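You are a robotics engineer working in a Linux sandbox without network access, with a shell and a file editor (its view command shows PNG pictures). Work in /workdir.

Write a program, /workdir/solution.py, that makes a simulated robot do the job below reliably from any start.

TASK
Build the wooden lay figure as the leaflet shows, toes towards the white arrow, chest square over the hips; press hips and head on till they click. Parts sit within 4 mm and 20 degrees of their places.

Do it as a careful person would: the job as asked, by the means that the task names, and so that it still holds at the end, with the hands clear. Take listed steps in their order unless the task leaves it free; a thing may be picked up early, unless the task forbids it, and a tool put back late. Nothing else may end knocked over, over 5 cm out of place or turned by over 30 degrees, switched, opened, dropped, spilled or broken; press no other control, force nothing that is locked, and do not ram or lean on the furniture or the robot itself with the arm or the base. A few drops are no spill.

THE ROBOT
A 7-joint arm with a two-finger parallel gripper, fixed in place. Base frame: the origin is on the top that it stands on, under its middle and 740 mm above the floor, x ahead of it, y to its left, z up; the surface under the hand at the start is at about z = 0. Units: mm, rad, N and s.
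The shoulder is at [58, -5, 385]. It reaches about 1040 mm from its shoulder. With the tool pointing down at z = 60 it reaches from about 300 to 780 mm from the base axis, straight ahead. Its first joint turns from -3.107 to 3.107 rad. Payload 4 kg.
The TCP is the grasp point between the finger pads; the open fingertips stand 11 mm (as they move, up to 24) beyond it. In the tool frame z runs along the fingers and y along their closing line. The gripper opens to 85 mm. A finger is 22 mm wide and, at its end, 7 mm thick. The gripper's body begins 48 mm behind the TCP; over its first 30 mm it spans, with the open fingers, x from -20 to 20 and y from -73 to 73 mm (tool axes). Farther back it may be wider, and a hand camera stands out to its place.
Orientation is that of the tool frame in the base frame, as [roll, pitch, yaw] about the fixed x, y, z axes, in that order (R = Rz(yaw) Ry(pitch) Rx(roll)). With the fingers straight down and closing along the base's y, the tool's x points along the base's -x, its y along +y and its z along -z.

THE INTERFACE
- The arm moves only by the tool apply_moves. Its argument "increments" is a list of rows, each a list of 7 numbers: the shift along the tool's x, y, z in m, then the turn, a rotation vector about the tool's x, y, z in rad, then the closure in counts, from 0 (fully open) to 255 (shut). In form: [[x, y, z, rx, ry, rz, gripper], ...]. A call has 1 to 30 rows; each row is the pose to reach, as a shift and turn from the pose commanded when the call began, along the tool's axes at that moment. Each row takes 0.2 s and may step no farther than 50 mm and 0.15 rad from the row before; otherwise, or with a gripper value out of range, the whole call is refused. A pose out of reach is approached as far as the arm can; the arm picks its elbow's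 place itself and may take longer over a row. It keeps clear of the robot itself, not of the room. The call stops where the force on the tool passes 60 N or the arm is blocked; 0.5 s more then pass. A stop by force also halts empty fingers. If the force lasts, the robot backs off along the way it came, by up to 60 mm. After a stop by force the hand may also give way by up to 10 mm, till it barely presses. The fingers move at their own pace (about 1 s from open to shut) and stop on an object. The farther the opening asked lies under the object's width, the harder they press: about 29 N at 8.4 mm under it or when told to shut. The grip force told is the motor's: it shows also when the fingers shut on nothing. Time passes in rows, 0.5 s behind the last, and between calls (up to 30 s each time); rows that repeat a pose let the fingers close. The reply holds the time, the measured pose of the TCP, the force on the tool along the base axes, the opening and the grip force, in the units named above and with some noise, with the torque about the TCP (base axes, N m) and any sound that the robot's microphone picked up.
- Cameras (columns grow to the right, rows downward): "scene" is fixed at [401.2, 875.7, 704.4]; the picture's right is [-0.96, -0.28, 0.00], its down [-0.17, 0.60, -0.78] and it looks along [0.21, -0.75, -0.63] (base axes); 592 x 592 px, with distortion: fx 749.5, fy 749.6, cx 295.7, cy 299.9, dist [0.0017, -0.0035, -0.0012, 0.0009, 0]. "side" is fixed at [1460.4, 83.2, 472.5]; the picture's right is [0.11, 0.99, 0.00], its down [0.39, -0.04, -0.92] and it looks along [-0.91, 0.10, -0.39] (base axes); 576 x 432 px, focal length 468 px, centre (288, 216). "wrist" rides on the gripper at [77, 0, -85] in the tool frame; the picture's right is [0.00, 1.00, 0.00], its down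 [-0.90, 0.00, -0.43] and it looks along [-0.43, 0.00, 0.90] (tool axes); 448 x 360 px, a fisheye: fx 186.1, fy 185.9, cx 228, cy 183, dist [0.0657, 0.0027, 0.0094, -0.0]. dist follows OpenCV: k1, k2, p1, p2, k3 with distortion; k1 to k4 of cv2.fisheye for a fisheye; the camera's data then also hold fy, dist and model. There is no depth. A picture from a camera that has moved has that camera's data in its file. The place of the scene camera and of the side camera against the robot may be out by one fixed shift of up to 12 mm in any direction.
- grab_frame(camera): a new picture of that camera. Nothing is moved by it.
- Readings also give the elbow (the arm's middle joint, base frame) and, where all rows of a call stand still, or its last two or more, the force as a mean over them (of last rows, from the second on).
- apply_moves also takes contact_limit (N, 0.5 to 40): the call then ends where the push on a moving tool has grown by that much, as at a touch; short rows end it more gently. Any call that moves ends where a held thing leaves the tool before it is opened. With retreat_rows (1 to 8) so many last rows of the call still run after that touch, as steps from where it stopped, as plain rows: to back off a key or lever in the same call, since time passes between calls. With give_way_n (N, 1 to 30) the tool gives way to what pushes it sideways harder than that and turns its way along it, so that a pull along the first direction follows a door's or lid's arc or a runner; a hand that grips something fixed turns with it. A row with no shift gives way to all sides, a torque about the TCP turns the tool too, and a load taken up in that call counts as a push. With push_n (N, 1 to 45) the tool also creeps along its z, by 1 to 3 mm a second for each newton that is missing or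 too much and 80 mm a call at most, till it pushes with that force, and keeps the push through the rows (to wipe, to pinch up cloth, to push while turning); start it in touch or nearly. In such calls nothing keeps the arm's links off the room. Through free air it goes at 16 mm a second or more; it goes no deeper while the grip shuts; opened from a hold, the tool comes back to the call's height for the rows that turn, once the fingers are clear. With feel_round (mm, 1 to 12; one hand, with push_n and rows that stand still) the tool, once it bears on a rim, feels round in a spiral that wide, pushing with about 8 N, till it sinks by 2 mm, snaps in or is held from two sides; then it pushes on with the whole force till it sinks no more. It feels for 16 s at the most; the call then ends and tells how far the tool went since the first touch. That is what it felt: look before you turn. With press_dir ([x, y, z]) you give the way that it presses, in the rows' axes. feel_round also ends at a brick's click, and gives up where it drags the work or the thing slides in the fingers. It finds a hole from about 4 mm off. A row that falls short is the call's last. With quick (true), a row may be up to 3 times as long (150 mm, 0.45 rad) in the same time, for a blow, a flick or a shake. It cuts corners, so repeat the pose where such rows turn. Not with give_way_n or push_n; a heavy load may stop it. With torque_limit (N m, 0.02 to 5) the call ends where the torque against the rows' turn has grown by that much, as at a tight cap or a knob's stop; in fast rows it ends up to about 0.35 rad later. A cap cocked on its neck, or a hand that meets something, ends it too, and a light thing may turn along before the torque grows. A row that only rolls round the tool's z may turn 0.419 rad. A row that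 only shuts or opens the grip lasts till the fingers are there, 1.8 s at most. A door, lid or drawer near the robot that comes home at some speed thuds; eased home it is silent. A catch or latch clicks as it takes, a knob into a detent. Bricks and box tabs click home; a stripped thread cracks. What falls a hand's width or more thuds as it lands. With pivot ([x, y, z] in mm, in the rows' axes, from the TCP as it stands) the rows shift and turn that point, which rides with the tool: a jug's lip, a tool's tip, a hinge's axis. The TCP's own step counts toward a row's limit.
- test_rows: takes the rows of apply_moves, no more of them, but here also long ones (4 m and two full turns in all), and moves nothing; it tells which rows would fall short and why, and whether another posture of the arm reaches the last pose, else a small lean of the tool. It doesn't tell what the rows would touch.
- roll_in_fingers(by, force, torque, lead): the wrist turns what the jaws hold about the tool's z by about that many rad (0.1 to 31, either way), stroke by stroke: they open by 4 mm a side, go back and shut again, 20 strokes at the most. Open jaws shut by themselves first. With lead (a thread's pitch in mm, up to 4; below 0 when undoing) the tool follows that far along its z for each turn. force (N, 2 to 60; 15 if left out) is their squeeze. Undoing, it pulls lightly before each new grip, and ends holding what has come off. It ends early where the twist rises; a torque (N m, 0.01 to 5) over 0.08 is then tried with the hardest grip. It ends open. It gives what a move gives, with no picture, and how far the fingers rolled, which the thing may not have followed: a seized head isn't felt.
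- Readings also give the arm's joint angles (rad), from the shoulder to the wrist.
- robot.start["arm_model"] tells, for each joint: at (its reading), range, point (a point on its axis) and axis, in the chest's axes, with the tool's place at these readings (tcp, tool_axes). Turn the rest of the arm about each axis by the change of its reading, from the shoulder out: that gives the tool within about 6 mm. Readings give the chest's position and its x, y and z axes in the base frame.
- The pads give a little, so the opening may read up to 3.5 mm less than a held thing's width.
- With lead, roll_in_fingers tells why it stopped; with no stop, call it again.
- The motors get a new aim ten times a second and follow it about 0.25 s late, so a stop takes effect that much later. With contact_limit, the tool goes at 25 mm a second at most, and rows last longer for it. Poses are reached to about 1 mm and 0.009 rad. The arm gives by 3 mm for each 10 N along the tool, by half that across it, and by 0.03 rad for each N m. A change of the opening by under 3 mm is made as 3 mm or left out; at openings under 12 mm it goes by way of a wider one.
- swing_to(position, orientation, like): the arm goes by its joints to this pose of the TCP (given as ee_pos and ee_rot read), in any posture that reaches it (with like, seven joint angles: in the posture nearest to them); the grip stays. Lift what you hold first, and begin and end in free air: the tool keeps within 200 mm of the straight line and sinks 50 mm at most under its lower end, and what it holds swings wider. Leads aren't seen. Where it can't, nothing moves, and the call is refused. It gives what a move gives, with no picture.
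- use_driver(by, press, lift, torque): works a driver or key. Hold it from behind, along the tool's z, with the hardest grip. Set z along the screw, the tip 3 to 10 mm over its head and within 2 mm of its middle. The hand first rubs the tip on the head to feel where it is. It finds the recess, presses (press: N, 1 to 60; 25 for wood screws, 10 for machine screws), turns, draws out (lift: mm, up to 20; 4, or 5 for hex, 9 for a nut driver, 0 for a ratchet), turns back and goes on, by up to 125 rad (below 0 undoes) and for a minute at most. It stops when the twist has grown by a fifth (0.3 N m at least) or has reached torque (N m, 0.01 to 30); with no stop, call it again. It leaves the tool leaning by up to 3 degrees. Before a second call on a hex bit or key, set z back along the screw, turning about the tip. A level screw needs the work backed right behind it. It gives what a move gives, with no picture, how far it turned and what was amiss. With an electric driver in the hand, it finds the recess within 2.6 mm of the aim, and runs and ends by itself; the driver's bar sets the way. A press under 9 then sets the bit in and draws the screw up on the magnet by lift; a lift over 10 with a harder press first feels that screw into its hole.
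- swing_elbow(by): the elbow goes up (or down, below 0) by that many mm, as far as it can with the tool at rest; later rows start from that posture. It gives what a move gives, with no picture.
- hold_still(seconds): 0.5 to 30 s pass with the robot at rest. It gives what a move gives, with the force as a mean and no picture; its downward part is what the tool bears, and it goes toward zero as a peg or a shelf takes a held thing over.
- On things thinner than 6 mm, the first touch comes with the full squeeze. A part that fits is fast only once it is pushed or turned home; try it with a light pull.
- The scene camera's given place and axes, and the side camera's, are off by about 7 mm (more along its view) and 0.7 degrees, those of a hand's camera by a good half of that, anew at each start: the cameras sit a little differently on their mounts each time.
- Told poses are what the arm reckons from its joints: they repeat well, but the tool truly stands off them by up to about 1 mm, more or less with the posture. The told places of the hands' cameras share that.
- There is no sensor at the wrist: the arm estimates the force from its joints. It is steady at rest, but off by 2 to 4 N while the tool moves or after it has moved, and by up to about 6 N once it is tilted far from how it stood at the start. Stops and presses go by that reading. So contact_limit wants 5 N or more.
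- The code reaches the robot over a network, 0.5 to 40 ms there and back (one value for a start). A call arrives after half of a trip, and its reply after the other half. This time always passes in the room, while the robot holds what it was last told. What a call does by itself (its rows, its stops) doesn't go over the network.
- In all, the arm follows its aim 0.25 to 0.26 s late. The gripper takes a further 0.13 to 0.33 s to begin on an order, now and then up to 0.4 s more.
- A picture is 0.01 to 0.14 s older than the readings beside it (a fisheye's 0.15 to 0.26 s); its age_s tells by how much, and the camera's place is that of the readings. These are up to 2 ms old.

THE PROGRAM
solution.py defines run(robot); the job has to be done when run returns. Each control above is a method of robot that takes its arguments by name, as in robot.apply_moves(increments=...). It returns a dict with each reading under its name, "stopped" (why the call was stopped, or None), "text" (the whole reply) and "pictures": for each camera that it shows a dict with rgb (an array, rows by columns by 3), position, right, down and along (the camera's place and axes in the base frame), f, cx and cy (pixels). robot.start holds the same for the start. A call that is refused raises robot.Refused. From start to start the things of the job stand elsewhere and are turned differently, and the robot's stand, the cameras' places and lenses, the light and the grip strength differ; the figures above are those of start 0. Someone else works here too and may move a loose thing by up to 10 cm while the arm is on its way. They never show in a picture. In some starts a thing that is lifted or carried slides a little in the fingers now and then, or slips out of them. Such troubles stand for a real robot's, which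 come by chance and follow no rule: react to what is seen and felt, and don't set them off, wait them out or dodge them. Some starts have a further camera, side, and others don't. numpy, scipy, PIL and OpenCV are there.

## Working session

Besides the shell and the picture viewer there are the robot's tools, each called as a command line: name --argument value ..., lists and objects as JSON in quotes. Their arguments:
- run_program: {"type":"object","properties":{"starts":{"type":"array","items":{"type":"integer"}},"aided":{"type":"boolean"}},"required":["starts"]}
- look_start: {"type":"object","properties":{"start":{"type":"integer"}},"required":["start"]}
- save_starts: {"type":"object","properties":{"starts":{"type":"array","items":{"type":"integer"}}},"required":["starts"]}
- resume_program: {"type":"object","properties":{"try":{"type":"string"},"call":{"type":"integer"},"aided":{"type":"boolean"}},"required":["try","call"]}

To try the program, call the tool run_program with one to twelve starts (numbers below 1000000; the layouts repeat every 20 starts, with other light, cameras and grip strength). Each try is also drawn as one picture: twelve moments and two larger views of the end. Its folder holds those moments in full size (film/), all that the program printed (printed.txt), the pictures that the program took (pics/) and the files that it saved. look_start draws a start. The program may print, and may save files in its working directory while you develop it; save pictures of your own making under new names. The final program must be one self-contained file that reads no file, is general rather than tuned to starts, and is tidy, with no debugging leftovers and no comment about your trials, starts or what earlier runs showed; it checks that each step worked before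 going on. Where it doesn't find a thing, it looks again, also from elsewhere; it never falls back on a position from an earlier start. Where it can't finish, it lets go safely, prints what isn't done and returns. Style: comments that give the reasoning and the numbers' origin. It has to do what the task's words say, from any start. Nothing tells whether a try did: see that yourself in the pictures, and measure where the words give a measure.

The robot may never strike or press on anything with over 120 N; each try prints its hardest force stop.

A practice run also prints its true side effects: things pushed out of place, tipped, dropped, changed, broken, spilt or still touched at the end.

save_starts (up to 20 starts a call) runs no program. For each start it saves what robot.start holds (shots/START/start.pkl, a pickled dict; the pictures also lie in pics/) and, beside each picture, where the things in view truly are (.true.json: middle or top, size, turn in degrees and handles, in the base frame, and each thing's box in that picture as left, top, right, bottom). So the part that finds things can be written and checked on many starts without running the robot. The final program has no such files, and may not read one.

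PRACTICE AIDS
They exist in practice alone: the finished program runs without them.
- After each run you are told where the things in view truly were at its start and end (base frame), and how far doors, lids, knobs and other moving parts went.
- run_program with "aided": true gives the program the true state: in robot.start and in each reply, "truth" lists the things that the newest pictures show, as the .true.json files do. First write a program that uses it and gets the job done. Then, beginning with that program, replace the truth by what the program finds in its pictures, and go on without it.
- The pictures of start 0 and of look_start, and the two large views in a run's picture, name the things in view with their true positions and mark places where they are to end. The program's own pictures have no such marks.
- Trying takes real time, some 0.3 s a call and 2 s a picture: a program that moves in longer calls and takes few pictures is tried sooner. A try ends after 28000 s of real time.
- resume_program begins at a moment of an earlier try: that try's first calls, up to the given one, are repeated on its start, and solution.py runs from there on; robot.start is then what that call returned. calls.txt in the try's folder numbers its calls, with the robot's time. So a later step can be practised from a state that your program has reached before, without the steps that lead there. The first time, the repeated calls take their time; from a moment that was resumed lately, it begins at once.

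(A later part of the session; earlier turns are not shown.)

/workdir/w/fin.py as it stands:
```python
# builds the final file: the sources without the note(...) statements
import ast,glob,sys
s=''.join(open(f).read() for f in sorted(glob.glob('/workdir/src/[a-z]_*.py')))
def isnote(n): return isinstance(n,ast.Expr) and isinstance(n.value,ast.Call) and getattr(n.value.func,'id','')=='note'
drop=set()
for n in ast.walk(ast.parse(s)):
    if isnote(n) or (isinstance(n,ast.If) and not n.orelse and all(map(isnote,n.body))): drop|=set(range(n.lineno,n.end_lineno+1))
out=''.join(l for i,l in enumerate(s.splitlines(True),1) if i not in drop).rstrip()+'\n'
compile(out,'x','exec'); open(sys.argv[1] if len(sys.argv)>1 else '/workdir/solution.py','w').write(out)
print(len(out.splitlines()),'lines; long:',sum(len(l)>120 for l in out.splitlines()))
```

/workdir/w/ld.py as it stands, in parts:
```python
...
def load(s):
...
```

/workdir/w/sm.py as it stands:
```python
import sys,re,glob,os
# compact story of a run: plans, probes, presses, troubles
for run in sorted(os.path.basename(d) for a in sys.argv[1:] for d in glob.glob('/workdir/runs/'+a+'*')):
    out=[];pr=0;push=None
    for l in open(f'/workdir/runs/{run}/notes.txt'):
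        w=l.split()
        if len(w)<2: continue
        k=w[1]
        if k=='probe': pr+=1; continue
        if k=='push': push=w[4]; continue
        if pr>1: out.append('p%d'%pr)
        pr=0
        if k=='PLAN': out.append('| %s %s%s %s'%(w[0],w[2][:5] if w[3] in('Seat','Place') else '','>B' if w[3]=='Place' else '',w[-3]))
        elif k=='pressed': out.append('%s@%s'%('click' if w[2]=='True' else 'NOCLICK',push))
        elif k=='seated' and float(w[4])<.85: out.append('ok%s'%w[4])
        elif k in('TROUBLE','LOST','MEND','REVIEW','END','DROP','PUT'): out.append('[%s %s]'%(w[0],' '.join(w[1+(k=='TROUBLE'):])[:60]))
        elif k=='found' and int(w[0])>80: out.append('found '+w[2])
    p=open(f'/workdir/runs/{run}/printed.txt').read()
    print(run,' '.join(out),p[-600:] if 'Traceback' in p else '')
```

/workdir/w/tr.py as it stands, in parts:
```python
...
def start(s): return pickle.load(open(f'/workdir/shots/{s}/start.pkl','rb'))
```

save_starts --starts '[240,241,242,243,244,245,246,247,248,249,250,251,252,253,254,255,256,257,258,259]'

```text
shots/240: start.pkl, pics/000_scene.true.json, pics/000_wrist.true.json, pics/000_side.true.json
shots/241: start.pkl, pics/000_scene.true.json, pics/000_wrist.true.json, pics/000_side.true.json
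shots/242: start.pkl, pics/000_scene.true.json, pics/000_wrist.true.json, pics/000_side.true.json
shots/243: start.pkl, pics/000_scene.true.json, pics/000_wrist.true.json, pics/000_side.true.json
shots/244: start.pkl, pics/000_scene.true.json, pics/000_wrist.true.json, pics/000_side.true.json
shots/245: start.pkl, pics/000_scene.true.json, pics/000_wrist.true.json, pics/000_side.true.json
shots/246: start.pkl, pics/000_scene.true.json, pics/000_wrist.true.json, pics/000_side.true.json
shots/247: start.pkl, pics/000_scene.true.json, pics/000_wrist.true.json, pics/000_side.true.json
shots/248: start.pkl, pics/000_scene.true.json, pics/000_wrist.true.json, pics/000_side.true.json
shots/249: start.pkl, pics/000_scene.true.json, pics/000_wrist.true.json, pics/000_side.true.json
shots/250: start.pkl, pics/000_scene.true.json, pics/000_wrist.true.json, pics/000_side.true.json
shots/251: start.pkl, pics/000_scene.true.json, pics/000_wrist.true.json, pics/000_side.true.json
shots/252: start.pkl, pics/000_scene.true.json, pics/000_wrist.true.json, pics/000_side.true.json
shots/253: start.pkl, pics/000_scene.true.json, pics/000_wrist.true.json, pics/000_side.true.json
shots/254: start.pkl, pics/000_scene.true.json, pics/000_wrist.true.json, pics/000_side.true.json
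shots/255: start.pkl, pics/000_scene.true.json, pics/000_wrist.true.json, pics/000_side.true.json
shots/256: start.pkl, pics/000_scene.true.json, pics/000_wrist.true.json, pics/000_side.true.json
shots/257: start.pkl, pics/000_scene.true.json, pics/000_wrist.true.json, pics/000_side.true.json
shots/258: start.pkl, pics/000_scene.true.json, pics/000_wrist.true.json, pics/000_side.true.json
shots/259: start.pkl, pics/000_scene.true.json, pics/000_wrist.true.json, pics/000_side.true.json
```

```bash
cd /workdir; export OMP_NUM_THREADS=1 OPENBLAS_NUM_THREADS=1; python - <<'E'
import pickle,glob,numpy as np
from scipy.spatial.transform import Rotation as R
np.set_printoptions(suppress=True,precision=2,linewidth=200)
for n in range(200,260):
    s=pickle.load(open(f'shots/{n}/start.pkl','rb')); p=s['pictures']['wrist']; M=R.from_euler('xyz',s['ee_rot']).as_matrix()
    d=M.T@(np.array(p['position'])-s['ee_pos'])-[76.85,0,-84.66]; a=np.abs(M.T@p['along']-[-.4304,0,.9026]).max()
    g=p['rgb'].astype(float); sc=s['pictures']['scene']
    lap=np.abs(g[1:-1,1:-1,1]*4-g[2:,1:-1,1]-g[:-2,1:-1,1]-g[1:-1,2:,1]-g[1:-1,:-2,1])[60:200,120:330]
    flag='<<<' if np.linalg.norm(d)>1.2 or a>.004 or p['f']!=186.1 or p['rgb'].shape!=(360,448,3) else ''
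    print(n,d.round(1) if flag else '',g[60:200,120:330].mean((0,1)).round(),'n%.1f'%np.median(lap),sc.get('model','-')[:4],sc['rgb'].shape[0],round(sc['f']),len(s['pictures']),flag,end=' | ' if n%2==0 else '\n')
E
```

```text
200  [142. 137. 127.] n4.0 radi 592 530 3  | 201  [115. 107. 103.] n2.0 radi 592 528 3 
202  [216. 196. 182.] n5.0 radi 592 782 3  | 203  [162. 138. 109.] n4.0 radi 592 602 3 
204  [197. 189. 177.] n3.0 radi 592 502 3  | 205  [159. 153. 140.] n4.0 radi 592 492 3 
206  [125. 120. 117.] n5.0 radi 592 567 3  | 207  [170. 160. 141.] n2.0 radi 592 721 3 
208  [117. 106.  91.] n3.0 radi 592 615 3  | 209  [136. 121. 101.] n5.0 radi 592 615 3 
210  [139. 131. 120.] n3.0 radi 592 791 3  | 211  [158. 148. 138.] n3.0 radi 592 540 3 
212  [181. 175. 162.] n2.0 radi 592 590 3  | 213  [184. 174. 157.] n3.0 radi 592 623 3 
214  [149. 133. 116.] n4.0 radi 592 606 3  | 215  [157. 147. 128.] n6.0 radi 592 530 3 
216  [134. 136. 141.] n2.0 radi 592 515 3  | 217  [160. 144. 131.] n4.0 radi 592 665 3 
218  [128. 118. 111.] n2.0 radi 592 617 3  | 219  [157. 161. 154.] n4.0 radi 592 620 3 
220  [106.  99.  91.] n2.0 radi 592 575 3  | 221  [192. 183. 172.] n6.0 radi 592 516 3 
222  [199. 187. 171.] n3.0 radi 592 601 3  | 223  [143. 126. 108.] n5.0 radi 592 659 3 
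224  [138. 134. 118.] n6.0 radi 592 568 3  | 225  [212. 184. 154.] n2.0 radi 592 755 3 
226  [168. 147. 122.] n4.0 radi 592 781 3  | 227  [173. 162. 147.] n4.0 radi 592 470 3 
228  [139. 144. 145.] n5.0 radi 592 549 3  | 229  [129. 116. 100.] n2.0 radi 592 628 3 
230  [171. 170. 159.] n5.0 radi 592 791 3  | 231  [156. 149. 139.] n6.0 radi 592 781 3 
232  [120. 117. 112.] n2.0 radi 592 543 3  | 233  [182. 164. 142.] n3.0 radi 592 501 3 
234  [170. 170. 165.] n3.0 radi 592 614 3  | 235  [117. 111. 104.] n4.0 radi 592 598 3 
236  [160. 147. 129.] n3.0 radi 592 532 3  | 237  [129. 104.  82.] n5.0 radi 592 544 3 
238  [155. 134. 119.] n5.0 radi 592 630 3  | 239  [120. 115. 104.] n5.0 radi 592 502 3 
240  [122. 122. 114.] n4.0 radi 592 544 3  | 241  [110.  96.  86.] n3.0 radi 592 636 3 
242  [95. 93. 84.] n5.0 radi 592 512 3  | 243  [133. 114.  92.] n2.0 radi 592 632 3 
244  [156. 150. 150.] n2.0 radi 592 758 3  | 245  [185. 159. 127.] n3.0 radi 592 520 3 
246  [139. 132. 128.] n6.0 radi 592 543 3  | 247  [144. 127. 103.] n2.0 radi 592 470 3 
248  [194. 173. 144.] n3.0 radi 592 557 3  | 249  [102.  95.  86.] n5.0 radi 592 565 3 
250  [111. 103.  90.] n3.0 radi 592 791 3  | 251  [135. 126. 112.] n3.0 radi 592 673 3 
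252  [188. 178. 164.] n3.0 radi 592 571 3  | 253  [170. 164. 155.] n4.0 radi 592 574 3 
254  [173. 162. 152.] n3.0 radi 592 658 3  | 255  [155. 151. 140.] n6.0 radi 592 600 3 
256  [197. 176. 142.] n4.0 radi 592 559 3  | 257  [149. 122.  99.] n3.0 radi 592 704 3 
258  [142. 119.  96.] n4.0 radi 592 675 3  | 259  [149. 144. 135.] n6.0 radi 592 791 3 
```

run_program --starts '[106,103]' --aided true

```text
start 106: the program ran to its end; ended at 1149 s after 795 calls; force stops 0; side effects: none; picture: runs/025_start106/film.png
truly, at the start (base frame, mm): figure shin middle [606.0, 30.0, 40.0], turned 130.0 degrees; figure thigh middle [379.0, 120.0, 37.0], turned 79.0 degrees; figure shin middle [614.0, 412.0, 40.0], turned 88.0 degrees; figure thigh middle [633.0, 360.0, 28.0], turned -148.0 degrees; figure waist ball middle [574.0, -45.0, 17.0], turned -155.0 degrees; figure chest middle [617.0, 291.0, 34.0], turned -52.0 degrees; figure arm middle [657.0, 461.0, 6.0], turned -159.0 degrees; figure arm middle [382.0, 470.0, 15.0], turned -19.0 degrees; figure hips middle [347.0, 2.0, 15.0], turned -168.0 degrees; figure head middle [533.0, 480.0, 21.0], turned -65.0 degrees; lay figure leaflet middle [196.0, 330.0, 133.0], turned 100.0 degrees; figure stand middle [465.0, 270.0, 80.0], turned 90.0 degrees; lay figure board middle [485.0, 270.0, 55.0], turned 90.0 degrees
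truly, at the end (base frame, mm): figure shin middle [478.0, 283.0, 56.0], turned 89.0 degrees; figure thigh middle [467.0, 283.0, 115.0], turned -57.0 degrees; figure shin middle [477.0, 258.0, 56.0], turned 90.0 degrees; figure thigh middle [467.0, 258.0, 115.0], turned 17.0 degrees; figure waist ball middle [466.0, 270.0, 179.0], turned -70.0 degrees; figure chest middle [467.0, 271.0, 212.0], turned -91.0 degrees; figure arm middle [467.0, 241.0, 196.0], turned -89.0 degrees; figure arm middle [467.0, 300.0, 196.0], turned 89.0 degrees; figure hips middle [467.0, 270.0, 194.0], turned 89.0 degrees; figure head middle [467.0, 271.0, 259.0], turned -76.0 degrees; figure stand middle [467.0, 270.0, 80.0], turned 89.0 degrees; lay figure leaflet middle [196.0, 330.0, 133.0], turned 100.0 degrees; lay figure board middle [485.0, 270.0, 55.0], turned 90.0 degrees
Setback: a swing ended early (the held thing left the tool; the commanded pose is now the measured one).
Setback: the chest slipped out of the fingers.
Setback: the arm does not lie as was thought.
Setback: a swing ended early (the held thing left the tool; the commanded pose is now the measured one).
Setback: the arm slipped out of the fingers.
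Setback: the arm does not lie as was thought.
The figure is built.
1041 902

start 103: the program ran to its end; ended at 1129 s after 779 calls; force stops 0; side effects: none; picture: runs/025_start103/film.png
truly, at the start (base frame, mm): figure shin middle [409.0, 123.0, 40.0], turned -178.0 degrees; figure thigh middle [367.0, 101.0, 37.0], turned -73.0 degrees; figure shin middle [331.0, 266.0, 31.0], turned -74.0 degrees; figure thigh middle [354.0, 383.0, 37.0], turned 52.0 degrees; figure waist ball middle [488.0, 124.0, 17.0], turned 29.0 degrees; figure chest middle [584.0, 330.0, 34.0], turned 126.0 degrees; figure arm middle [510.0, 539.0, 16.0], turned -150.0 degrees; figure arm middle [382.0, 626.0, 15.0], turned -169.0 degrees; figure hips middle [626.0, 99.0, 16.0], turned -6.0 degrees; figure head middle [506.0, 610.0, 22.0], turned -2.0 degrees; yellow t-shirt middle [314.0, -101.0, 32.0], its own corners (two of the hem, then the upper outer ends) [[300.0, -16.0, 2.0], [318.0, -93.0, 1.0], [216.0, -149.0, 1.0], [388.0, -44.0, 1.0]], the middle of its top edge [287.0, -191.0, 2.0], 21% lying open
truly, at the end (base frame, mm): figure shin middle [475.0, 357.0, 56.0], turned 88.0 degrees; figure thigh middle [465.0, 383.0, 115.0], turned 166.0 degrees; figure shin middle [476.0, 382.0, 56.0], turned 90.0 degrees; figure thigh middle [465.0, 357.0, 115.0], turned -39.0 degrees; figure waist ball middle [465.0, 369.0, 179.0], turned -123.0 degrees; figure chest middle [465.0, 369.0, 212.0], turned 91.0 degrees; figure arm middle [465.0, 340.0, 196.0], turned -90.0 degrees; figure arm middle [465.0, 399.0, 196.0], turned 91.0 degrees; figure hips middle [465.0, 370.0, 194.0], turned 90.0 degrees; figure head middle [465.0, 371.0, 260.0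], turned -75.0 degrees; lay figure leaflet middle [179.0, 372.0, 133.0], turned 86.0 degrees; figure stand middle [465.0, 370.0, 80.0], turned 90.0 degrees; lay figure board middle [485.0, 370.0, 55.0], turned 90.0 degrees
The figure is built.
1044 895
```

```bash
cd /workdir; export OMP_NUM_THREADS=1 OPENBLAS_NUM_THREADS=1; ls runs | tail -5; python w/sm.py 025; grep -n "def tell" -A6 src/e_view.py; grep -E " take | width | hold |PLAN|TROUBLE|found" runs/025_start106/notes.txt | awk '$1>370' | cut -c1-170 | head -70
```

```text
019_start109
020_start103
020_start106
025_start103
025_start106
025_start103 | 61 shin L29,30 | 117 shin L29,30 | 167 thigh L0,0 | 220 thigh L7,7 | 269 hips>B L15,17 | 297 hips L46,52 click@10.8 | 358 ball L2,0 | 413 chest L0,0 | 462 arm>B L1,1 | 494 arm L58,30 | 549 arm>B L7,15 | 578 arm L9,7 | 627 arm L13,74 | 678 head L18,60 click@6.5 [776 REVIEW 5] [776 END] 
025_start106 | 64 shin L30,29 | 113 shin L29,29 | 164 thigh L7,7 ok0.83 | 217 thigh L7,7 | 269 hips L59,45 click@10.7 | 332 ball L2,0 | 386 chest L0,0 [409 a swing ended early (the held thing left the tool; the comma] [411 LOST chest] [411 the chest slipped out of the fingers] found chest | 428 chest L14,14 | 477 arm>B L7,1 [493 the arm does not lie as was thought] | 493 arm L13,74 [517 a swing ended early (the held thing left the tool; the comma] [519 LOST arm] [519 the arm slipped out of the fingers] found arm | 536 arm L58,30 | 590 arm>B L11,15 [605 LOST arm] [605 the arm does not lie as was thought] found arm | 618 arm>B L15,22 | 650 arm L58,30 p2 | 701 head L1,74 click@7.1 [794 REVIEW 5] [794 END] 
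16:    def tell(self, place):
17-        """Take in a reading of the told place. It may be some mm from MOUNT; the mean evens out the readings' noise."""
18-        self.count += 1
19-        self.place = between(self.place, place, 1 / self.count)
20-
21-
22-def told_place(picture):
372  hold 0.29 40.0 [0. 0. 0.] [ 0. -0.  0.] 25.2
386 PLAN chest Seat c0.0(0.0 0.0) L0,0 d0 o47-35
401 take chest 3 0.98 [0.08 0.71 0.33] [ 0.19  0.37 -0.28]
405  width 34.4 34.6 35.2 [0.23 0.03 0.11] [ 0.09 -0.14  0.02]
408  hold 0.98 81.0 [ 0.55  0.85 -0.62] [-0.34  0.22 -0.28] 34.4
409 TROUBLE a swing ended early (the held thing left the tool; the commanded pose is now the measured one) 
411 TROUBLE the chest slipped out of the fingers 
428 found chest 0.97 [545.68 291.93  34.63] [-0.01 -0.    1.  ]
428 PLAN chest Seat c0.1(0.1 0.0) L14,14 d0 o47-35
442 take chest 3 0.96 [-0.09  1.03 -0.04] [ 1.11  0.21 -0.24]
446  width 34.4 34.6 35.3 [-0.54  0.03  0.01] [0.04 0.27 0.22]
449  hold 0.9 78.0 [ 0.94  0.22 -0.28] [ 0.18  0.51 -0.55] 34.4
460  hold 0.87 78.0 [-0.03 -0.28 -0.09] [ 0.29 -0.06  0.04] 34.4
463  hold 0.84 78.0 [ 0.09  0.05 -0.  ] [-0.06  0.09  0.03] 34.4
477 PLAN arm Place c5.7(2.2 0.1) L7,1 d0 o21-13
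493 take arm 3 0.98 [0.19 0.21 2.26] [ 2.76  7.72 -0.34]
493 TROUBLE the arm does not lie as was thought 
493 PLAN arm Seat c4.7(1.3 3.4) L13,74 d10 o40-28
508 take arm 3 0.98 [-0.58 -0.17 -0.11] [-0.58 -2.02  0.14]
512  width 28.3 28.4 30.6 [1.   0.62 1.45] [ 0.16 -0.06 -0.02]
515  hold 0.86 97.0 [1.25 1.22 0.57] [-1.41 -0.07 -2.16] 28.3
517 TROUBLE a swing ended early (the held thing left the tool; the commanded pose is now the measured one) 
519 TROUBLE the arm slipped out of the fingers 
536 found arm 0.98 [388.74 519.    16.46] [0.05 1.   0.02]
536 PLAN arm Seat c3.9(2.6 1.4) L58,30 d12 o40-28
551 take arm 3 0.98 [ 0.08 -0.26 -0.24] [0.12 1.2  0.34]
555  width 27.9 28.4 29.0 [ 0.24 -0.09 -0.1 ] [ 0.02 -0.01  0.03]
558  hold 1.0 112.0 [0.62 0.27 0.59] [ 0.35  0.15 -0.24] 27.9
574  hold 1.0 111.0 [ 0.06  0.26 -0.27] [ 0.16 -0.45  0.02] 27.9
577  hold 1.0 112.0 [ 0.08  0.02 -0.03] [-0.04  0.09  0.02] 27.9
590 PLAN arm Place c7.0(2.7 0.4) L11,15 d0 o45-33
605 take arm 3 0.22 [-48.19  82.03   5.23] [137.32  83.68  67.19]
605 TROUBLE the arm does not lie as was thought 
618 found arm 0.96 [665.56 489.53   6.68] [ 0.13 -0.99  0.03]
618 PLAN arm Place c7.7(3.1 0.9) L15,22 d0 o45-33
633 take arm 3 0.93 [-0.28 -0.09  0.8 ] [ 1.27 -3.94  0.11]
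637  width 34.0 33.0 31.7 [-0.33  0.36 -0.02] [ 0.12  0.05 -0.12]
640  hold 0.92 67.0 [-0.11 -0.31 -0.25] [ 0.05  0.12 -0.12] 34.0
647  hold 1.0 69.0 [-0.29 -0.3   0.16] [0.13 0.05 0.08] 34.0
650 PLAN arm Seat c3.7(2.3 1.4) L58,30 d12 o40-28
665 take arm 3 0.99 [ 0.75  0.18 -0.37] [-1.66  2.16  0.1 ]
669  width 27.9 28.4 29.1 [-0.6   0.24 -0.04] [-0.17 -0.12 -0.26]
672  hold 1.0 113.0 [-0.22 -0.54  0.08] [-1.06 -0.18  0.55] 27.9
682  hold 0.99 110.0 [-0.12  0.18 -0.52] [ 0.48 -1.71 -0.49] 27.9
685  hold 0.99 110.0 [ 0.11 -0.03 -0.26] [-0.04 -0.27  0.03] 27.9
701 PLAN head Seat c0.9(0.2 0.7) L1,74 d0 o40-28
715 take head 3 0.99 [ 0.34  0.08 -0.1 ] [0.38 0.69 0.73]
719  width 27.3 27.8 35.2 [-0.1   0.04 -0.28] [-0.29  0.13  0.07]
722  hold 0.96 55.0 [-0.13 -0.19 -0.19] [ 0.22 -0.59  0.82] 27.3
735  hold 0.92 53.0 [-1.29 -0.42 -0.99] [0.11 0.06 0.43] 27.3
738  hold 0.97 53.0 [-0.02  0.21  0.04] [-0.07  0.16 -0.24] 27.3
```

View /workdir/runs/025_start106/film.png

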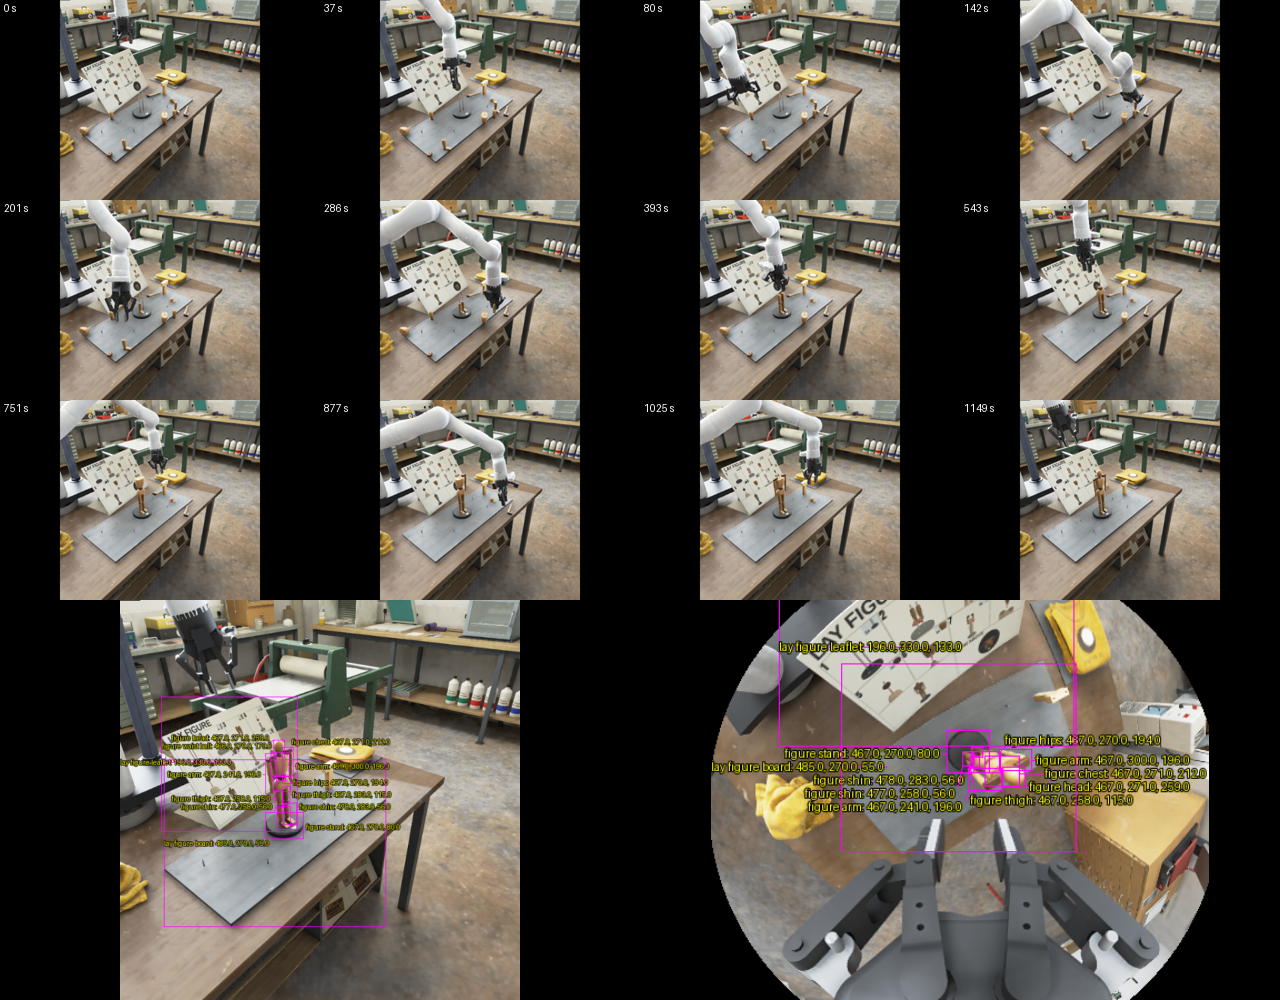

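```bash
cd /workdir; export OMP_NUM_THREADS=1 OPENBLAS_NUM_THREADS=1; python w/fin.py; cp -r src bak/src_026; cp solution.py bak/solution_026.py; python -c "import solution; print('ok')"; grep -c "notes.txt\|pickle" solution.py
```

```text
2598 lines; long: 0
ok
0
```

run_program --starts '[110,111,112,113,114,115,116,117,118,119]'

```text
start 110: the program ran to its end; ended at 1140 s after 810 calls; force stops 0; side effects: none; picture: runs/026_start110/film.png
truly, at the start (base frame, mm): figure shin middle [661.0, 198.0, 9.0], turned -178.0 degrees; figure thigh middle [532.0, 176.0, 37.0], turned -12.0 degrees; figure shin middle [493.0, 507.0, 40.0], turned 121.0 degrees; figure thigh middle [632.0, 515.0, 28.0], turned -31.0 degrees; figure waist ball middle [582.0, 66.0, 17.0], turned -133.0 degrees; figure chest middle [566.0, 315.0, 34.0], turned -111.0 degrees; figure arm middle [381.0, 578.0, 15.0], turned 102.0 degrees; figure arm middle [465.0, 716.0, 6.0], turned -85.0 degrees; figure hips middle [386.0, 200.0, 19.0], turned 144.0 degrees; figure head middle [501.0, 665.0, 21.0], turned -161.0 degrees; lay figure leaflet middle [168.0, 370.0, 133.0], turned 78.0 degrees; figure stand middle [465.0, 370.0, 80.0], turned 90.0 degrees; lay figure board middle [485.0, 370.0, 55.0], turned 90.0 degrees; folded yellow t-shirt middle [320.0, 850.0, 37.0], turned 91.0 degrees; folded yellow t-shirt middle [310.0, 846.0, 16.0], turned 89.0 degrees
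truly, at the end (base frame, mm): figure shin middle [475.0, 383.0, 56.0], turned 91.0 degrees; figure thigh middle [465.0, 357.0, 115.0], turned 82.0 degrees; figure shin middle [475.0, 358.0, 56.0], turned 92.0 degrees; figure thigh middle [466.0, 383.0, 115.0], turned 168.0 degrees; figure waist ball middle [465.0, 370.0, 179.0], turned 137.0 degrees; figure chest middle [465.0, 370.0, 212.0], turned -88.0 degrees; figure arm middle [465.0, 400.0, 196.0], turned 91.0 degrees; figure arm middle [466.0, 341.0, 196.0], turned -86.0 degrees; figure hips middle [465.0, 370.0, 194.0], turned 90.0 degrees; figure head middle [465.0, 370.0, 259.0], turned -90.0 degrees; lay figure leaflet middle [168.0, 370.0, 133.0], turned 78.0 degrees; figure stand middle [465.0, 370.0, 80.0], turned 90.0 degrees; lay figure board middle [485.0, 370.0, 55.0], turned 90.0 degrees
Setback: something has been moved.
The figure is built.

start 111: the program ran to its end; ended at 1222 s after 859 calls; force stops 0; side effects: none; picture: runs/026_start111/film.png
truly, at the start (base frame, mm): figure shin middle [556.0, 218.0, 40.0], turned -78.0 degrees; figure thigh middle [367.0, 105.0, 37.0], turned -30.0 degrees; figure shin middle [268.0, 303.0, 9.0], turned -2.0 degrees; figure thigh middle [312.0, 438.0, 37.0], turned 124.0 degrees; figure waist ball middle [499.0, 122.0, 17.0], turned -85.0 degrees; figure chest middle [529.0, 493.0, 34.0], turned 177.0 degrees; figure arm middle [394.0, 620.0, 15.0], turned -41.0 degrees; figure arm middle [327.0, 675.0, 14.0], turned -45.0 degrees; figure hips middle [355.0, 269.0, 19.0], turned 107.0 degrees; figure head middle [486.0, 707.0, 21.0], turned -28.0 degrees; yellow t-shirt middle [264.0, -51.0, 32.0], its own corners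 (two of the hem, then the upper outer ends) [[250.0, 34.0, 2.0], [268.0, -43.0, 1.0], [166.0, -99.0, 1.0], [338.0, 6.0, 1.0]], the middle of its top edge [237.0, -141.0, 2.0], 21% lying open
truly, at the end (base frame, mm): figure shin middle [428.0, 435.0, 56.0], turned 90.0 degrees; figure thigh middle [418.0, 435.0, 115.0], turned -136.0 degrees; figure shin middle [429.0, 409.0, 56.0], turned 90.0 degrees; figure thigh middle [419.0, 409.0, 115.0], turned -12.0 degrees; figure waist ball middle [418.0, 423.0, 179.0], turned -142.0 degrees; figure chest middle [418.0, 422.0, 212.0], turned -89.0 degrees; figure arm middle [418.0, 452.0, 196.0], turned 90.0 degrees; figure arm middle [418.0, 393.0, 196.0], turned -90.0 degrees; figure hips middle [418.0, 422.0, 194.0], turned 90.0 degrees; figure head middle [418.0, 423.0, 259.0], turned -74.0 degrees; figure stand middle [418.0, 422.0, 80.0], turned 90.0 degrees
Setback: something has been moved.
The figure is built.

start 112: the program ran to its end; ended at 1045 s after 756 calls; force stops 0; side effects: none; picture: runs/026_start112/film.png
truly, at the start (base frame, mm): figure shin middle [780.0, 35.0, 40.0], turned -115.0 degrees; figure thigh middle [733.0, -5.0, 37.0], turned 69.0 degrees; figure shin middle [220.0, 202.0, 9.0], turned -126.0 degrees; figure thigh middle [641.0, -5.0, 37.0], turned 83.0 degrees; figure waist ball middle [756.0, -65.0, 17.0], turned 83.0 degrees; figure chest middle [656.0, 194.0, 34.0], turned -42.0 degrees; figure arm middle [477.0, 424.0, 13.0], turned 176.0 degrees; figure arm middle [598.0, 310.0, 6.0], turned -131.0 degrees; figure hips middle [650.0, -154.0, 15.0], turned 35.0 degrees; figure head middle [343.0, 384.0, 12.0], turned 10.0 degrees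; folded yellow t-shirt middle [120.0, 332.0, 37.0], turned 136.0 degrees; folded yellow t-shirt middle [116.0, 322.0, 16.0], turned 134.0 degrees; shirt board middle [120.0, 325.0, 3.0], turned 135.0 degrees; lay figure board middle [576.0, 110.0, 55.0], turned 135.0 degrees; figure stand middle [562.0, 96.0, 80.0], turned 135.0 degrees
truly, at the end (base frame, mm): figure shin middle [563.0, 114.0, 56.0], turned 133.0 degrees; figure thigh middle [574.0, 88.0, 115.0], turned -163.0 degrees; figure shin middle [581.0, 95.0, 56.0], turned 132.0 degrees; figure thigh middle [555.0, 107.0, 115.0], turned -129.0 degrees; figure waist ball middle [564.0, 97.0, 179.0], turned -147.0 degrees; figure chest middle [564.0, 96.0, 212.0], turned -43.0 degrees; figure arm middle [543.0, 117.0, 196.0], turned 134.0 degrees; figure arm middle [586.0, 77.0, 196.0], turned -42.0 degrees; figure hips middle [564.0, 97.0, 194.0], turned 134.0 degrees; figure head middle [564.0, 97.0, 259.0], turned -106.0 degrees; lay figure leaflet middle [417.0, -138.0, 133.0], turned 134.0 degrees
truly, parts that move: brown mailer right front ear turns from 90 (shut) to 0 (open) degrees: -0 at the start, -0 to -0 on the way, -0 at the end; brown mailer front wall turns from 90 (shut) to 0 (open) degrees: 0 at the start, 0 to 0 on the way, 0 at the end
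The figure is built.

start 113: the program ran to its end; ended at 1308 s after 917 calls; force stops 0; side effects: none; picture: runs/026_start113/film.png
truly, at the start (base frame, mm): figure shin middle [663.0, -134.0, 40.0], turned 1.0 degrees; figure thigh middle [742.0, -136.0, 37.0], turned -162.0 degrees; figure shin middle [560.0, -23.0, 40.0], turned 122.0 degrees; figure thigh middle [685.0, 65.0, 37.0], turned -122.0 degrees; figure waist ball middle [872.0, -71.0, 8.0], turned -20.0 degrees; figure chest middle [614.0, 229.0, 34.0], turned 102.0 degrees; figure arm middle [267.0, 221.0, 14.0], turned 104.0 degrees; figure arm middle [513.0, 354.0, 11.0], turned -113.0 degrees; figure hips middle [597.0, -63.0, 23.0], turned -140.0 degrees; figure head middle [319.0, 359.0, 12.0], turned 87.0 degrees; lay figure leaflet middle [395.0, -160.0, 133.0], turned 119.0 degrees
truly, at the end (base frame, mm): figure shin middle [579.0, 94.0, 56.0], turned 135.0 degrees; figure thigh middle [553.0, 105.0, 115.0], turned 16.0 degrees; figure shin middle [560.0, 112.0, 56.0], turned 138.0 degrees; figure thigh middle [571.0, 87.0, 115.0], turned 63.0 degrees; figure waist ball middle [562.0, 96.0, 179.0], turned 130.0 degrees; figure chest middle [562.0, 96.0, 212.0], turned 134.0 degrees; figure arm middle [542.0, 118.0, 196.0], turned 128.0 degrees; figure arm middle [582.0, 75.0, 196.0], turned -45.0 degrees; figure hips middle [563.0, 96.0, 194.0], turned 135.0 degrees; figure head middle [562.0, 96.0, 260.0], turned -105.0 degrees; figure stand middle [563.0, 96.0, 80.0], turned 135.0 degrees; lay figure board middle [576.0, 110.0, 55.0], turned 135.0 degrees
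Setback: a swing ended early (the held thing left the tool; the commanded pose is now the measured one).
Setback: the arm slipped out of the fingers.
Setback: a swing ended early (the held thing left the tool; the commanded pose is now the measured one).
Setback: the arm slipped out of the fingers.
Setback: there is no clear way for the arm.
The figure is built.

start 114: the program ran to its end; ended at 979 s after 687 calls; force stops 0; side effects: none; picture: runs/026_start114/film.png
truly, at the start (base frame, mm): figure shin middle [385.0, 80.0, 40.0], turned 63.0 degrees; figure thigh middle [412.0, 155.0, 37.0], turned -102.0 degrees; figure shin middle [390.0, 419.0, 40.0], turned 61.0 degrees; figure thigh middle [326.0, 383.0, 37.0], turned -137.0 degrees; figure waist ball middle [400.0, 17.0, 17.0], turned -99.0 degrees; figure chest middle [542.0, 231.0, 34.0], turned -21.0 degrees; figure arm middle [299.0, 493.0, 15.0], turned 5.0 degrees; figure arm middle [366.0, 475.0, 15.0], turned 72.0 degrees; figure hips middle [528.0, 114.0, 19.0], turned 7.0 degrees; figure head middle [474.0, 662.0, 12.0], turned -3.0 degrees; yellow t-shirt middle [264.0, -151.0, 32.0], its own corners (two of the hem, then the upper outer ends) [[250.0, -66.0, 2.0], [268.0, -143.0, 1.0], [166.0, -199.0, 1.0], [338.0, -94.0, 1.0]], the middle of its top edge [237.0, -241.0, 2.0], 21% lying open
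truly, at the end (base frame, mm): figure shin middle [426.0, 333.0, 56.0], turned 92.0 degrees; figure thigh middle [416.0, 333.0, 115.0], turned 19.0 degrees; figure shin middle [426.0, 308.0, 56.0], turned 91.0 degrees; figure thigh middle [416.0, 307.0, 115.0], turned -31.0 degrees; figure waist ball middle [416.0, 320.0, 179.0], turned -8.0 degrees; figure chest middle [415.0, 320.0, 212.0], turned -88.0 degrees; figure arm middle [415.0, 349.0, 196.0], turned 86.0 degrees; figure arm middle [416.0, 291.0, 196.0], turned -89.0 degrees; figure hips middle [415.0, 320.0, 194.0], turned -88.0 degrees; figure head middle [414.0, 321.0, 260.0], turned -88.0 degrees; figure stand middle [415.0, 320.0, 80.0], turned 90.0 degrees; lay figure leaflet middle [141.0, 376.0, 133.0], turned 92.0 degrees; lay figure board middle [435.0, 320.0, 55.0], turned 90.0 degrees
Setback: there is no clear way for the arm.
Setback: there is no clear way for the arm.
Setback: there is no clear way for the arm.
Not done: arm not home.

start 115: the program ran to its end; ended at 1409 s after 964 calls; force stops 0; side effects: none; picture: runs/026_start115/film.png
truly, at the start (base frame, mm): figure shin middle [363.0, 128.0, 40.0], turned 71.0 degrees; figure thigh middle [645.0, 141.0, 28.0], turned -83.0 degrees; figure shin middle [362.0, 302.0, 40.0], turned -127.0 degrees; figure thigh middle [455.0, 477.0, 37.0], turned 118.0 degrees; figure waist ball middle [579.0, 79.0, 17.0], turned -115.0 degrees; figure chest middle [617.0, 385.0, 34.0], turned -26.0 degrees; figure arm middle [601.0, 699.0, 14.0], turned -32.0 degrees; figure arm middle [397.0, 568.0, 15.0], turned 56.0 degrees; figure hips middle [371.0, 198.0, 14.0], turned 97.0 degrees; figure head middle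 [520.0, 671.0, 21.0], turned 3.0 degrees; yellow t-shirt middle [314.0, -101.0, 32.0], its own corners (two of the hem, then the upper outer ends) [[300.0, -16.0, 2.0], [318.0, -93.0, 1.0], [216.0, -149.0, 1.0], [388.0, -44.0, 1.0]], the middle of its top edge [287.0, -191.0, 2.0], 21% lying open
truly, at the end (base frame, mm): figure shin middle [476.0, 356.0, 56.0], turned 85.0 degrees; figure thigh middle [466.0, 357.0, 115.0], turned 112.0 degrees; figure shin middle [477.0, 383.0, 56.0], turned 91.0 degrees; figure thigh middle [466.0, 383.0, 115.0], turned 13.0 degrees; figure waist ball middle [466.0, 369.0, 179.0], turned 114.0 degrees; figure chest middle [466.0, 369.0, 212.0], turned -112.0 degrees; figure arm middle [455.0, 342.0, 196.0], turned -111.0 degrees; figure arm middle [475.0, 397.0, 196.0], turned 79.0 degrees; figure hips middle [466.0, 370.0, 194.0], turned 90.0 degrees; figure head middle [466.0, 371.0, 259.0], turned -107.0 degrees; lay figure leaflet middle [162.0, 397.0, 133.0], turned 88.0 degrees
truly, parts that move: brown mailer right outer wall turns from 90 (shut) to 0 (open) degrees: -0 at the start, -0 to -0 on the way, -0 at the end; brown mailer right inner wall turns from 90 (shut) to 0 (open) degrees: -0 at the start, -0 to -0 on the way, -0 at the end
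Setback: a swing ended early (the held thing left the tool; the commanded pose is now the measured one).
Setback: the shin slipped out of the fingers.
Setback: the shin slipped out of the fingers.
Setback: the fingers did not get hold of the arm.
Setback: the arm did not find its way in.
Setback: there is no way to take the shin again.
Setback: there is no way to take the shin again.
Setback: there is no way to take the shin again.
Setback: there is no way to take the shin again.
Setback: there is no way to take the shin again.
Setback: there is no way to take the shin again.
Not done: shin not home; shin not home.

start 116: the simulator could not run this start; take another

start 117: the program ran to its end; ended at 1245 s after 874 calls; force stops 0; side effects: none; picture: runs/026_start117/film.png
truly, at the start (base frame, mm): figure shin middle [679.0, 69.0, 9.0], turned 2.0 degrees; figure thigh middle [434.0, -102.0, 28.0], turned -100.0 degrees; figure shin middle [588.0, 393.0, 40.0], turned 86.0 degrees; figure thigh middle [356.0, 267.0, 37.0], turned 81.0 degrees; figure waist ball middle [482.0, -28.0, 17.0], turned 174.0 degrees; figure chest middle [600.0, 224.0, 34.0], turned -104.0 degrees; figure arm middle [580.0, 444.0, 15.0], turned -121.0 degrees; figure arm middle [622.0, 507.0, 15.0], turned -164.0 degrees; figure hips middle [636.0, 23.0, 15.0], turned 52.0 degrees; figure head middle [496.0, 581.0, 21.0], turned 27.0 degrees; lay figure leaflet middle [169.0, 387.0, 133.0], turned 92.0 degrees; figure stand middle [465.0, 270.0, 80.0], turned 90.0 degrees; lay figure board middle [485.0, 270.0, 55.0], turned 90.0 degrees
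truly, at the end (base frame, mm): figure shin middle [475.0, 282.0, 56.0], turned 85.0 degrees; figure thigh middle [465.0, 283.0, 115.0], turned -85.0 degrees; figure shin middle [476.0, 257.0, 56.0], turned 90.0 degrees; figure thigh middle [465.0, 257.0, 115.0], turned -132.0 degrees; figure waist ball middle [465.0, 270.0, 179.0], turned 91.0 degrees; figure chest middle [466.0, 270.0, 212.0], turned 90.0 degrees; figure arm middle [466.0, 299.0, 196.0], turned 89.0 degrees; figure arm middle [465.0, 240.0, 196.0], turned -93.0 degrees; figure hips middle [465.0, 270.0, 194.0], turned -91.0 degrees; figure head middle [465.0, 270.0, 260.0], turned -74.0 degrees; figure stand middle [465.0, 270.0, 80.0], turned 90.0 degrees; lay figure board middle [485.0, 270.0, 55.0], turned 90.0 degrees
truly, parts that move: brown mailer front wall turns from 90 (shut) to 0 (open) degrees: 0 at the start, 0 to 0 on the way, 0 at the end
Setback: a swing ended early (the held thing left the tool; the commanded pose is now the measured one).
Setback: the ball slipped out of the fingers.
Setback: the chest does not lie as was thought.
Setback: the arm does not lie as was thought.
Setback: the arm does not lie as was thought.
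Setback: the arm does not lie as was thought.
Setback: the arm does not lie as was thought.
Setback: the arm does not lie as was thought.
The figure is built.

start 118: the program ran to its end; ended at 1006 s after 733 calls; force stops 0; side effects: none; picture: runs/026_start118/film.png
truly, at the start (base frame, mm): figure shin middle [774.0, 61.0, 40.0], turned 130.0 degrees; figure thigh middle [730.0, -3.0, 37.0], turned -100.0 degrees; figure shin middle [444.0, 141.0, 40.0], turned -104.0 degrees; figure thigh middle [660.0, 24.0, 37.0], turned 16.0 degrees; figure waist ball middle [795.0, -57.0, 17.0], turned -176.0 degrees; figure chest middle [721.0, 155.0, 34.0], turned 23.0 degrees; figure arm middle [450.0, 247.0, 15.0], turned -158.0 degrees; figure arm middle [394.0, 194.0, 15.0], turned 97.0 degrees; figure hips middle [851.0, 81.0, 14.0], turned 112.0 degrees; figure head middle [366.0, 429.0, 13.0], turned -63.0 degrees; lay figure leaflet middle [488.0, -150.0, 133.0], turned 135.0 degrees; yellow t-shirt middle [789.0, -344.0, 32.0], its own corners (two of the hem, then the upper outer ends) [[718.0, -294.0, 2.0], [786.0, -335.0, 1.0], [753.0, -448.0, 1.0], [801.0, -251.0, 1.0]], the middle of its top edge [832.0, -427.0, 2.0], 21% lying open
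truly, at the end (base frame, mm): figure shin middle [561.0, 112.0, 56.0], turned 136.0 degrees; figure thigh middle [553.0, 104.0, 115.0], turned 167.0 degrees; figure shin middle [579.0, 93.0, 56.0], turned 135.0 degrees; figure thigh middle [571.0, 87.0, 115.0], turned -134.0 degrees; figure waist ball middle [562.0, 96.0, 179.0], turned -42.0 degrees; figure chest middle [562.0, 96.0, 212.0], turned 133.0 degrees; figure arm middle [582.0, 75.0, 196.0], turned -47.0 degrees; figure arm middle [543.0, 118.0, 196.0], turned 129.0 degrees; figure hips middle [562.0, 96.0, 194.0], turned 135.0 degrees; figure head middle [563.0, 96.0, 260.0], turned 104.0 degrees; figure stand middle [562.0, 96.0, 80.0], turned 135.0 degrees; lay figure board middle [576.0, 110.0, 55.0], turned 135.0 degrees; lay figure leaflet middle [488.0, -150.0, 133.0], turned 135.0 degrees
The figure is built.

start 119: the program ran to its end; ended at 995 s after 718 calls; force stops 0; side effects: none; picture: runs/026_start119/film.png
truly, at the start (base frame, mm): figure shin middle [753.0, 72.0, 40.0], turned 57.0 degrees; figure thigh middle [698.0, -60.0, 37.0], turned 28.0 degrees; figure shin middle [566.0, -73.0, 40.0], turned -68.0 degrees; figure thigh middle [604.0, 293.0, 28.0], turned 104.0 degrees; figure waist ball middle [739.0, -37.0, 17.0], turned 124.0 degrees; figure chest middle [689.0, 126.0, 34.0], turned -150.0 degrees; figure arm middle [476.0, 374.0, 15.0], turned 15.0 degrees; figure arm middle [543.0, 370.0, 6.0], turned -142.0 degrees; figure hips middle [735.0, -195.0, 14.0], turned -130.0 degrees; figure head middle [391.0, 368.0, 21.0], turned 41.0 degrees; lay figure leaflet middle [382.0, -139.0, 133.0], turned 142.0 degrees; figure stand middle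 [562.0, 96.0, 80.0], turned 135.0 degrees; lay figure board middle [576.0, 110.0, 55.0], turned 135.0 degrees
truly, at the end (base frame, mm): figure shin middle [579.0, 94.0, 56.0], turned 135.0 degrees; figure thigh middle [554.0, 105.0, 115.0], turned -152.0 degrees; figure shin middle [562.0, 112.0, 56.0], turned 136.0 degrees; figure thigh middle [572.0, 87.0, 115.0], turned 44.0 degrees; figure waist ball middle [563.0, 95.0, 179.0], turned -12.0 degrees; figure chest middle [563.0, 96.0, 212.0], turned 134.0 degrees; figure arm middle [583.0, 75.0, 196.0], turned -45.0 degrees; figure arm middle [543.0, 117.0, 196.0], turned 130.0 degrees; figure hips middle [563.0, 96.0, 194.0], turned 135.0 degrees; figure head middle [563.0, 95.0, 260.0], turned 90.0 degrees; figure stand middle [563.0, 96.0, 80.0], turned 135.0 degrees; lay figure leaflet middle [382.0, -139.0, 133.0], turned 142.0 degrees; lay figure board middle [576.0, 110.0, 55.0], turned 135.0 degrees
The figure is built.
```

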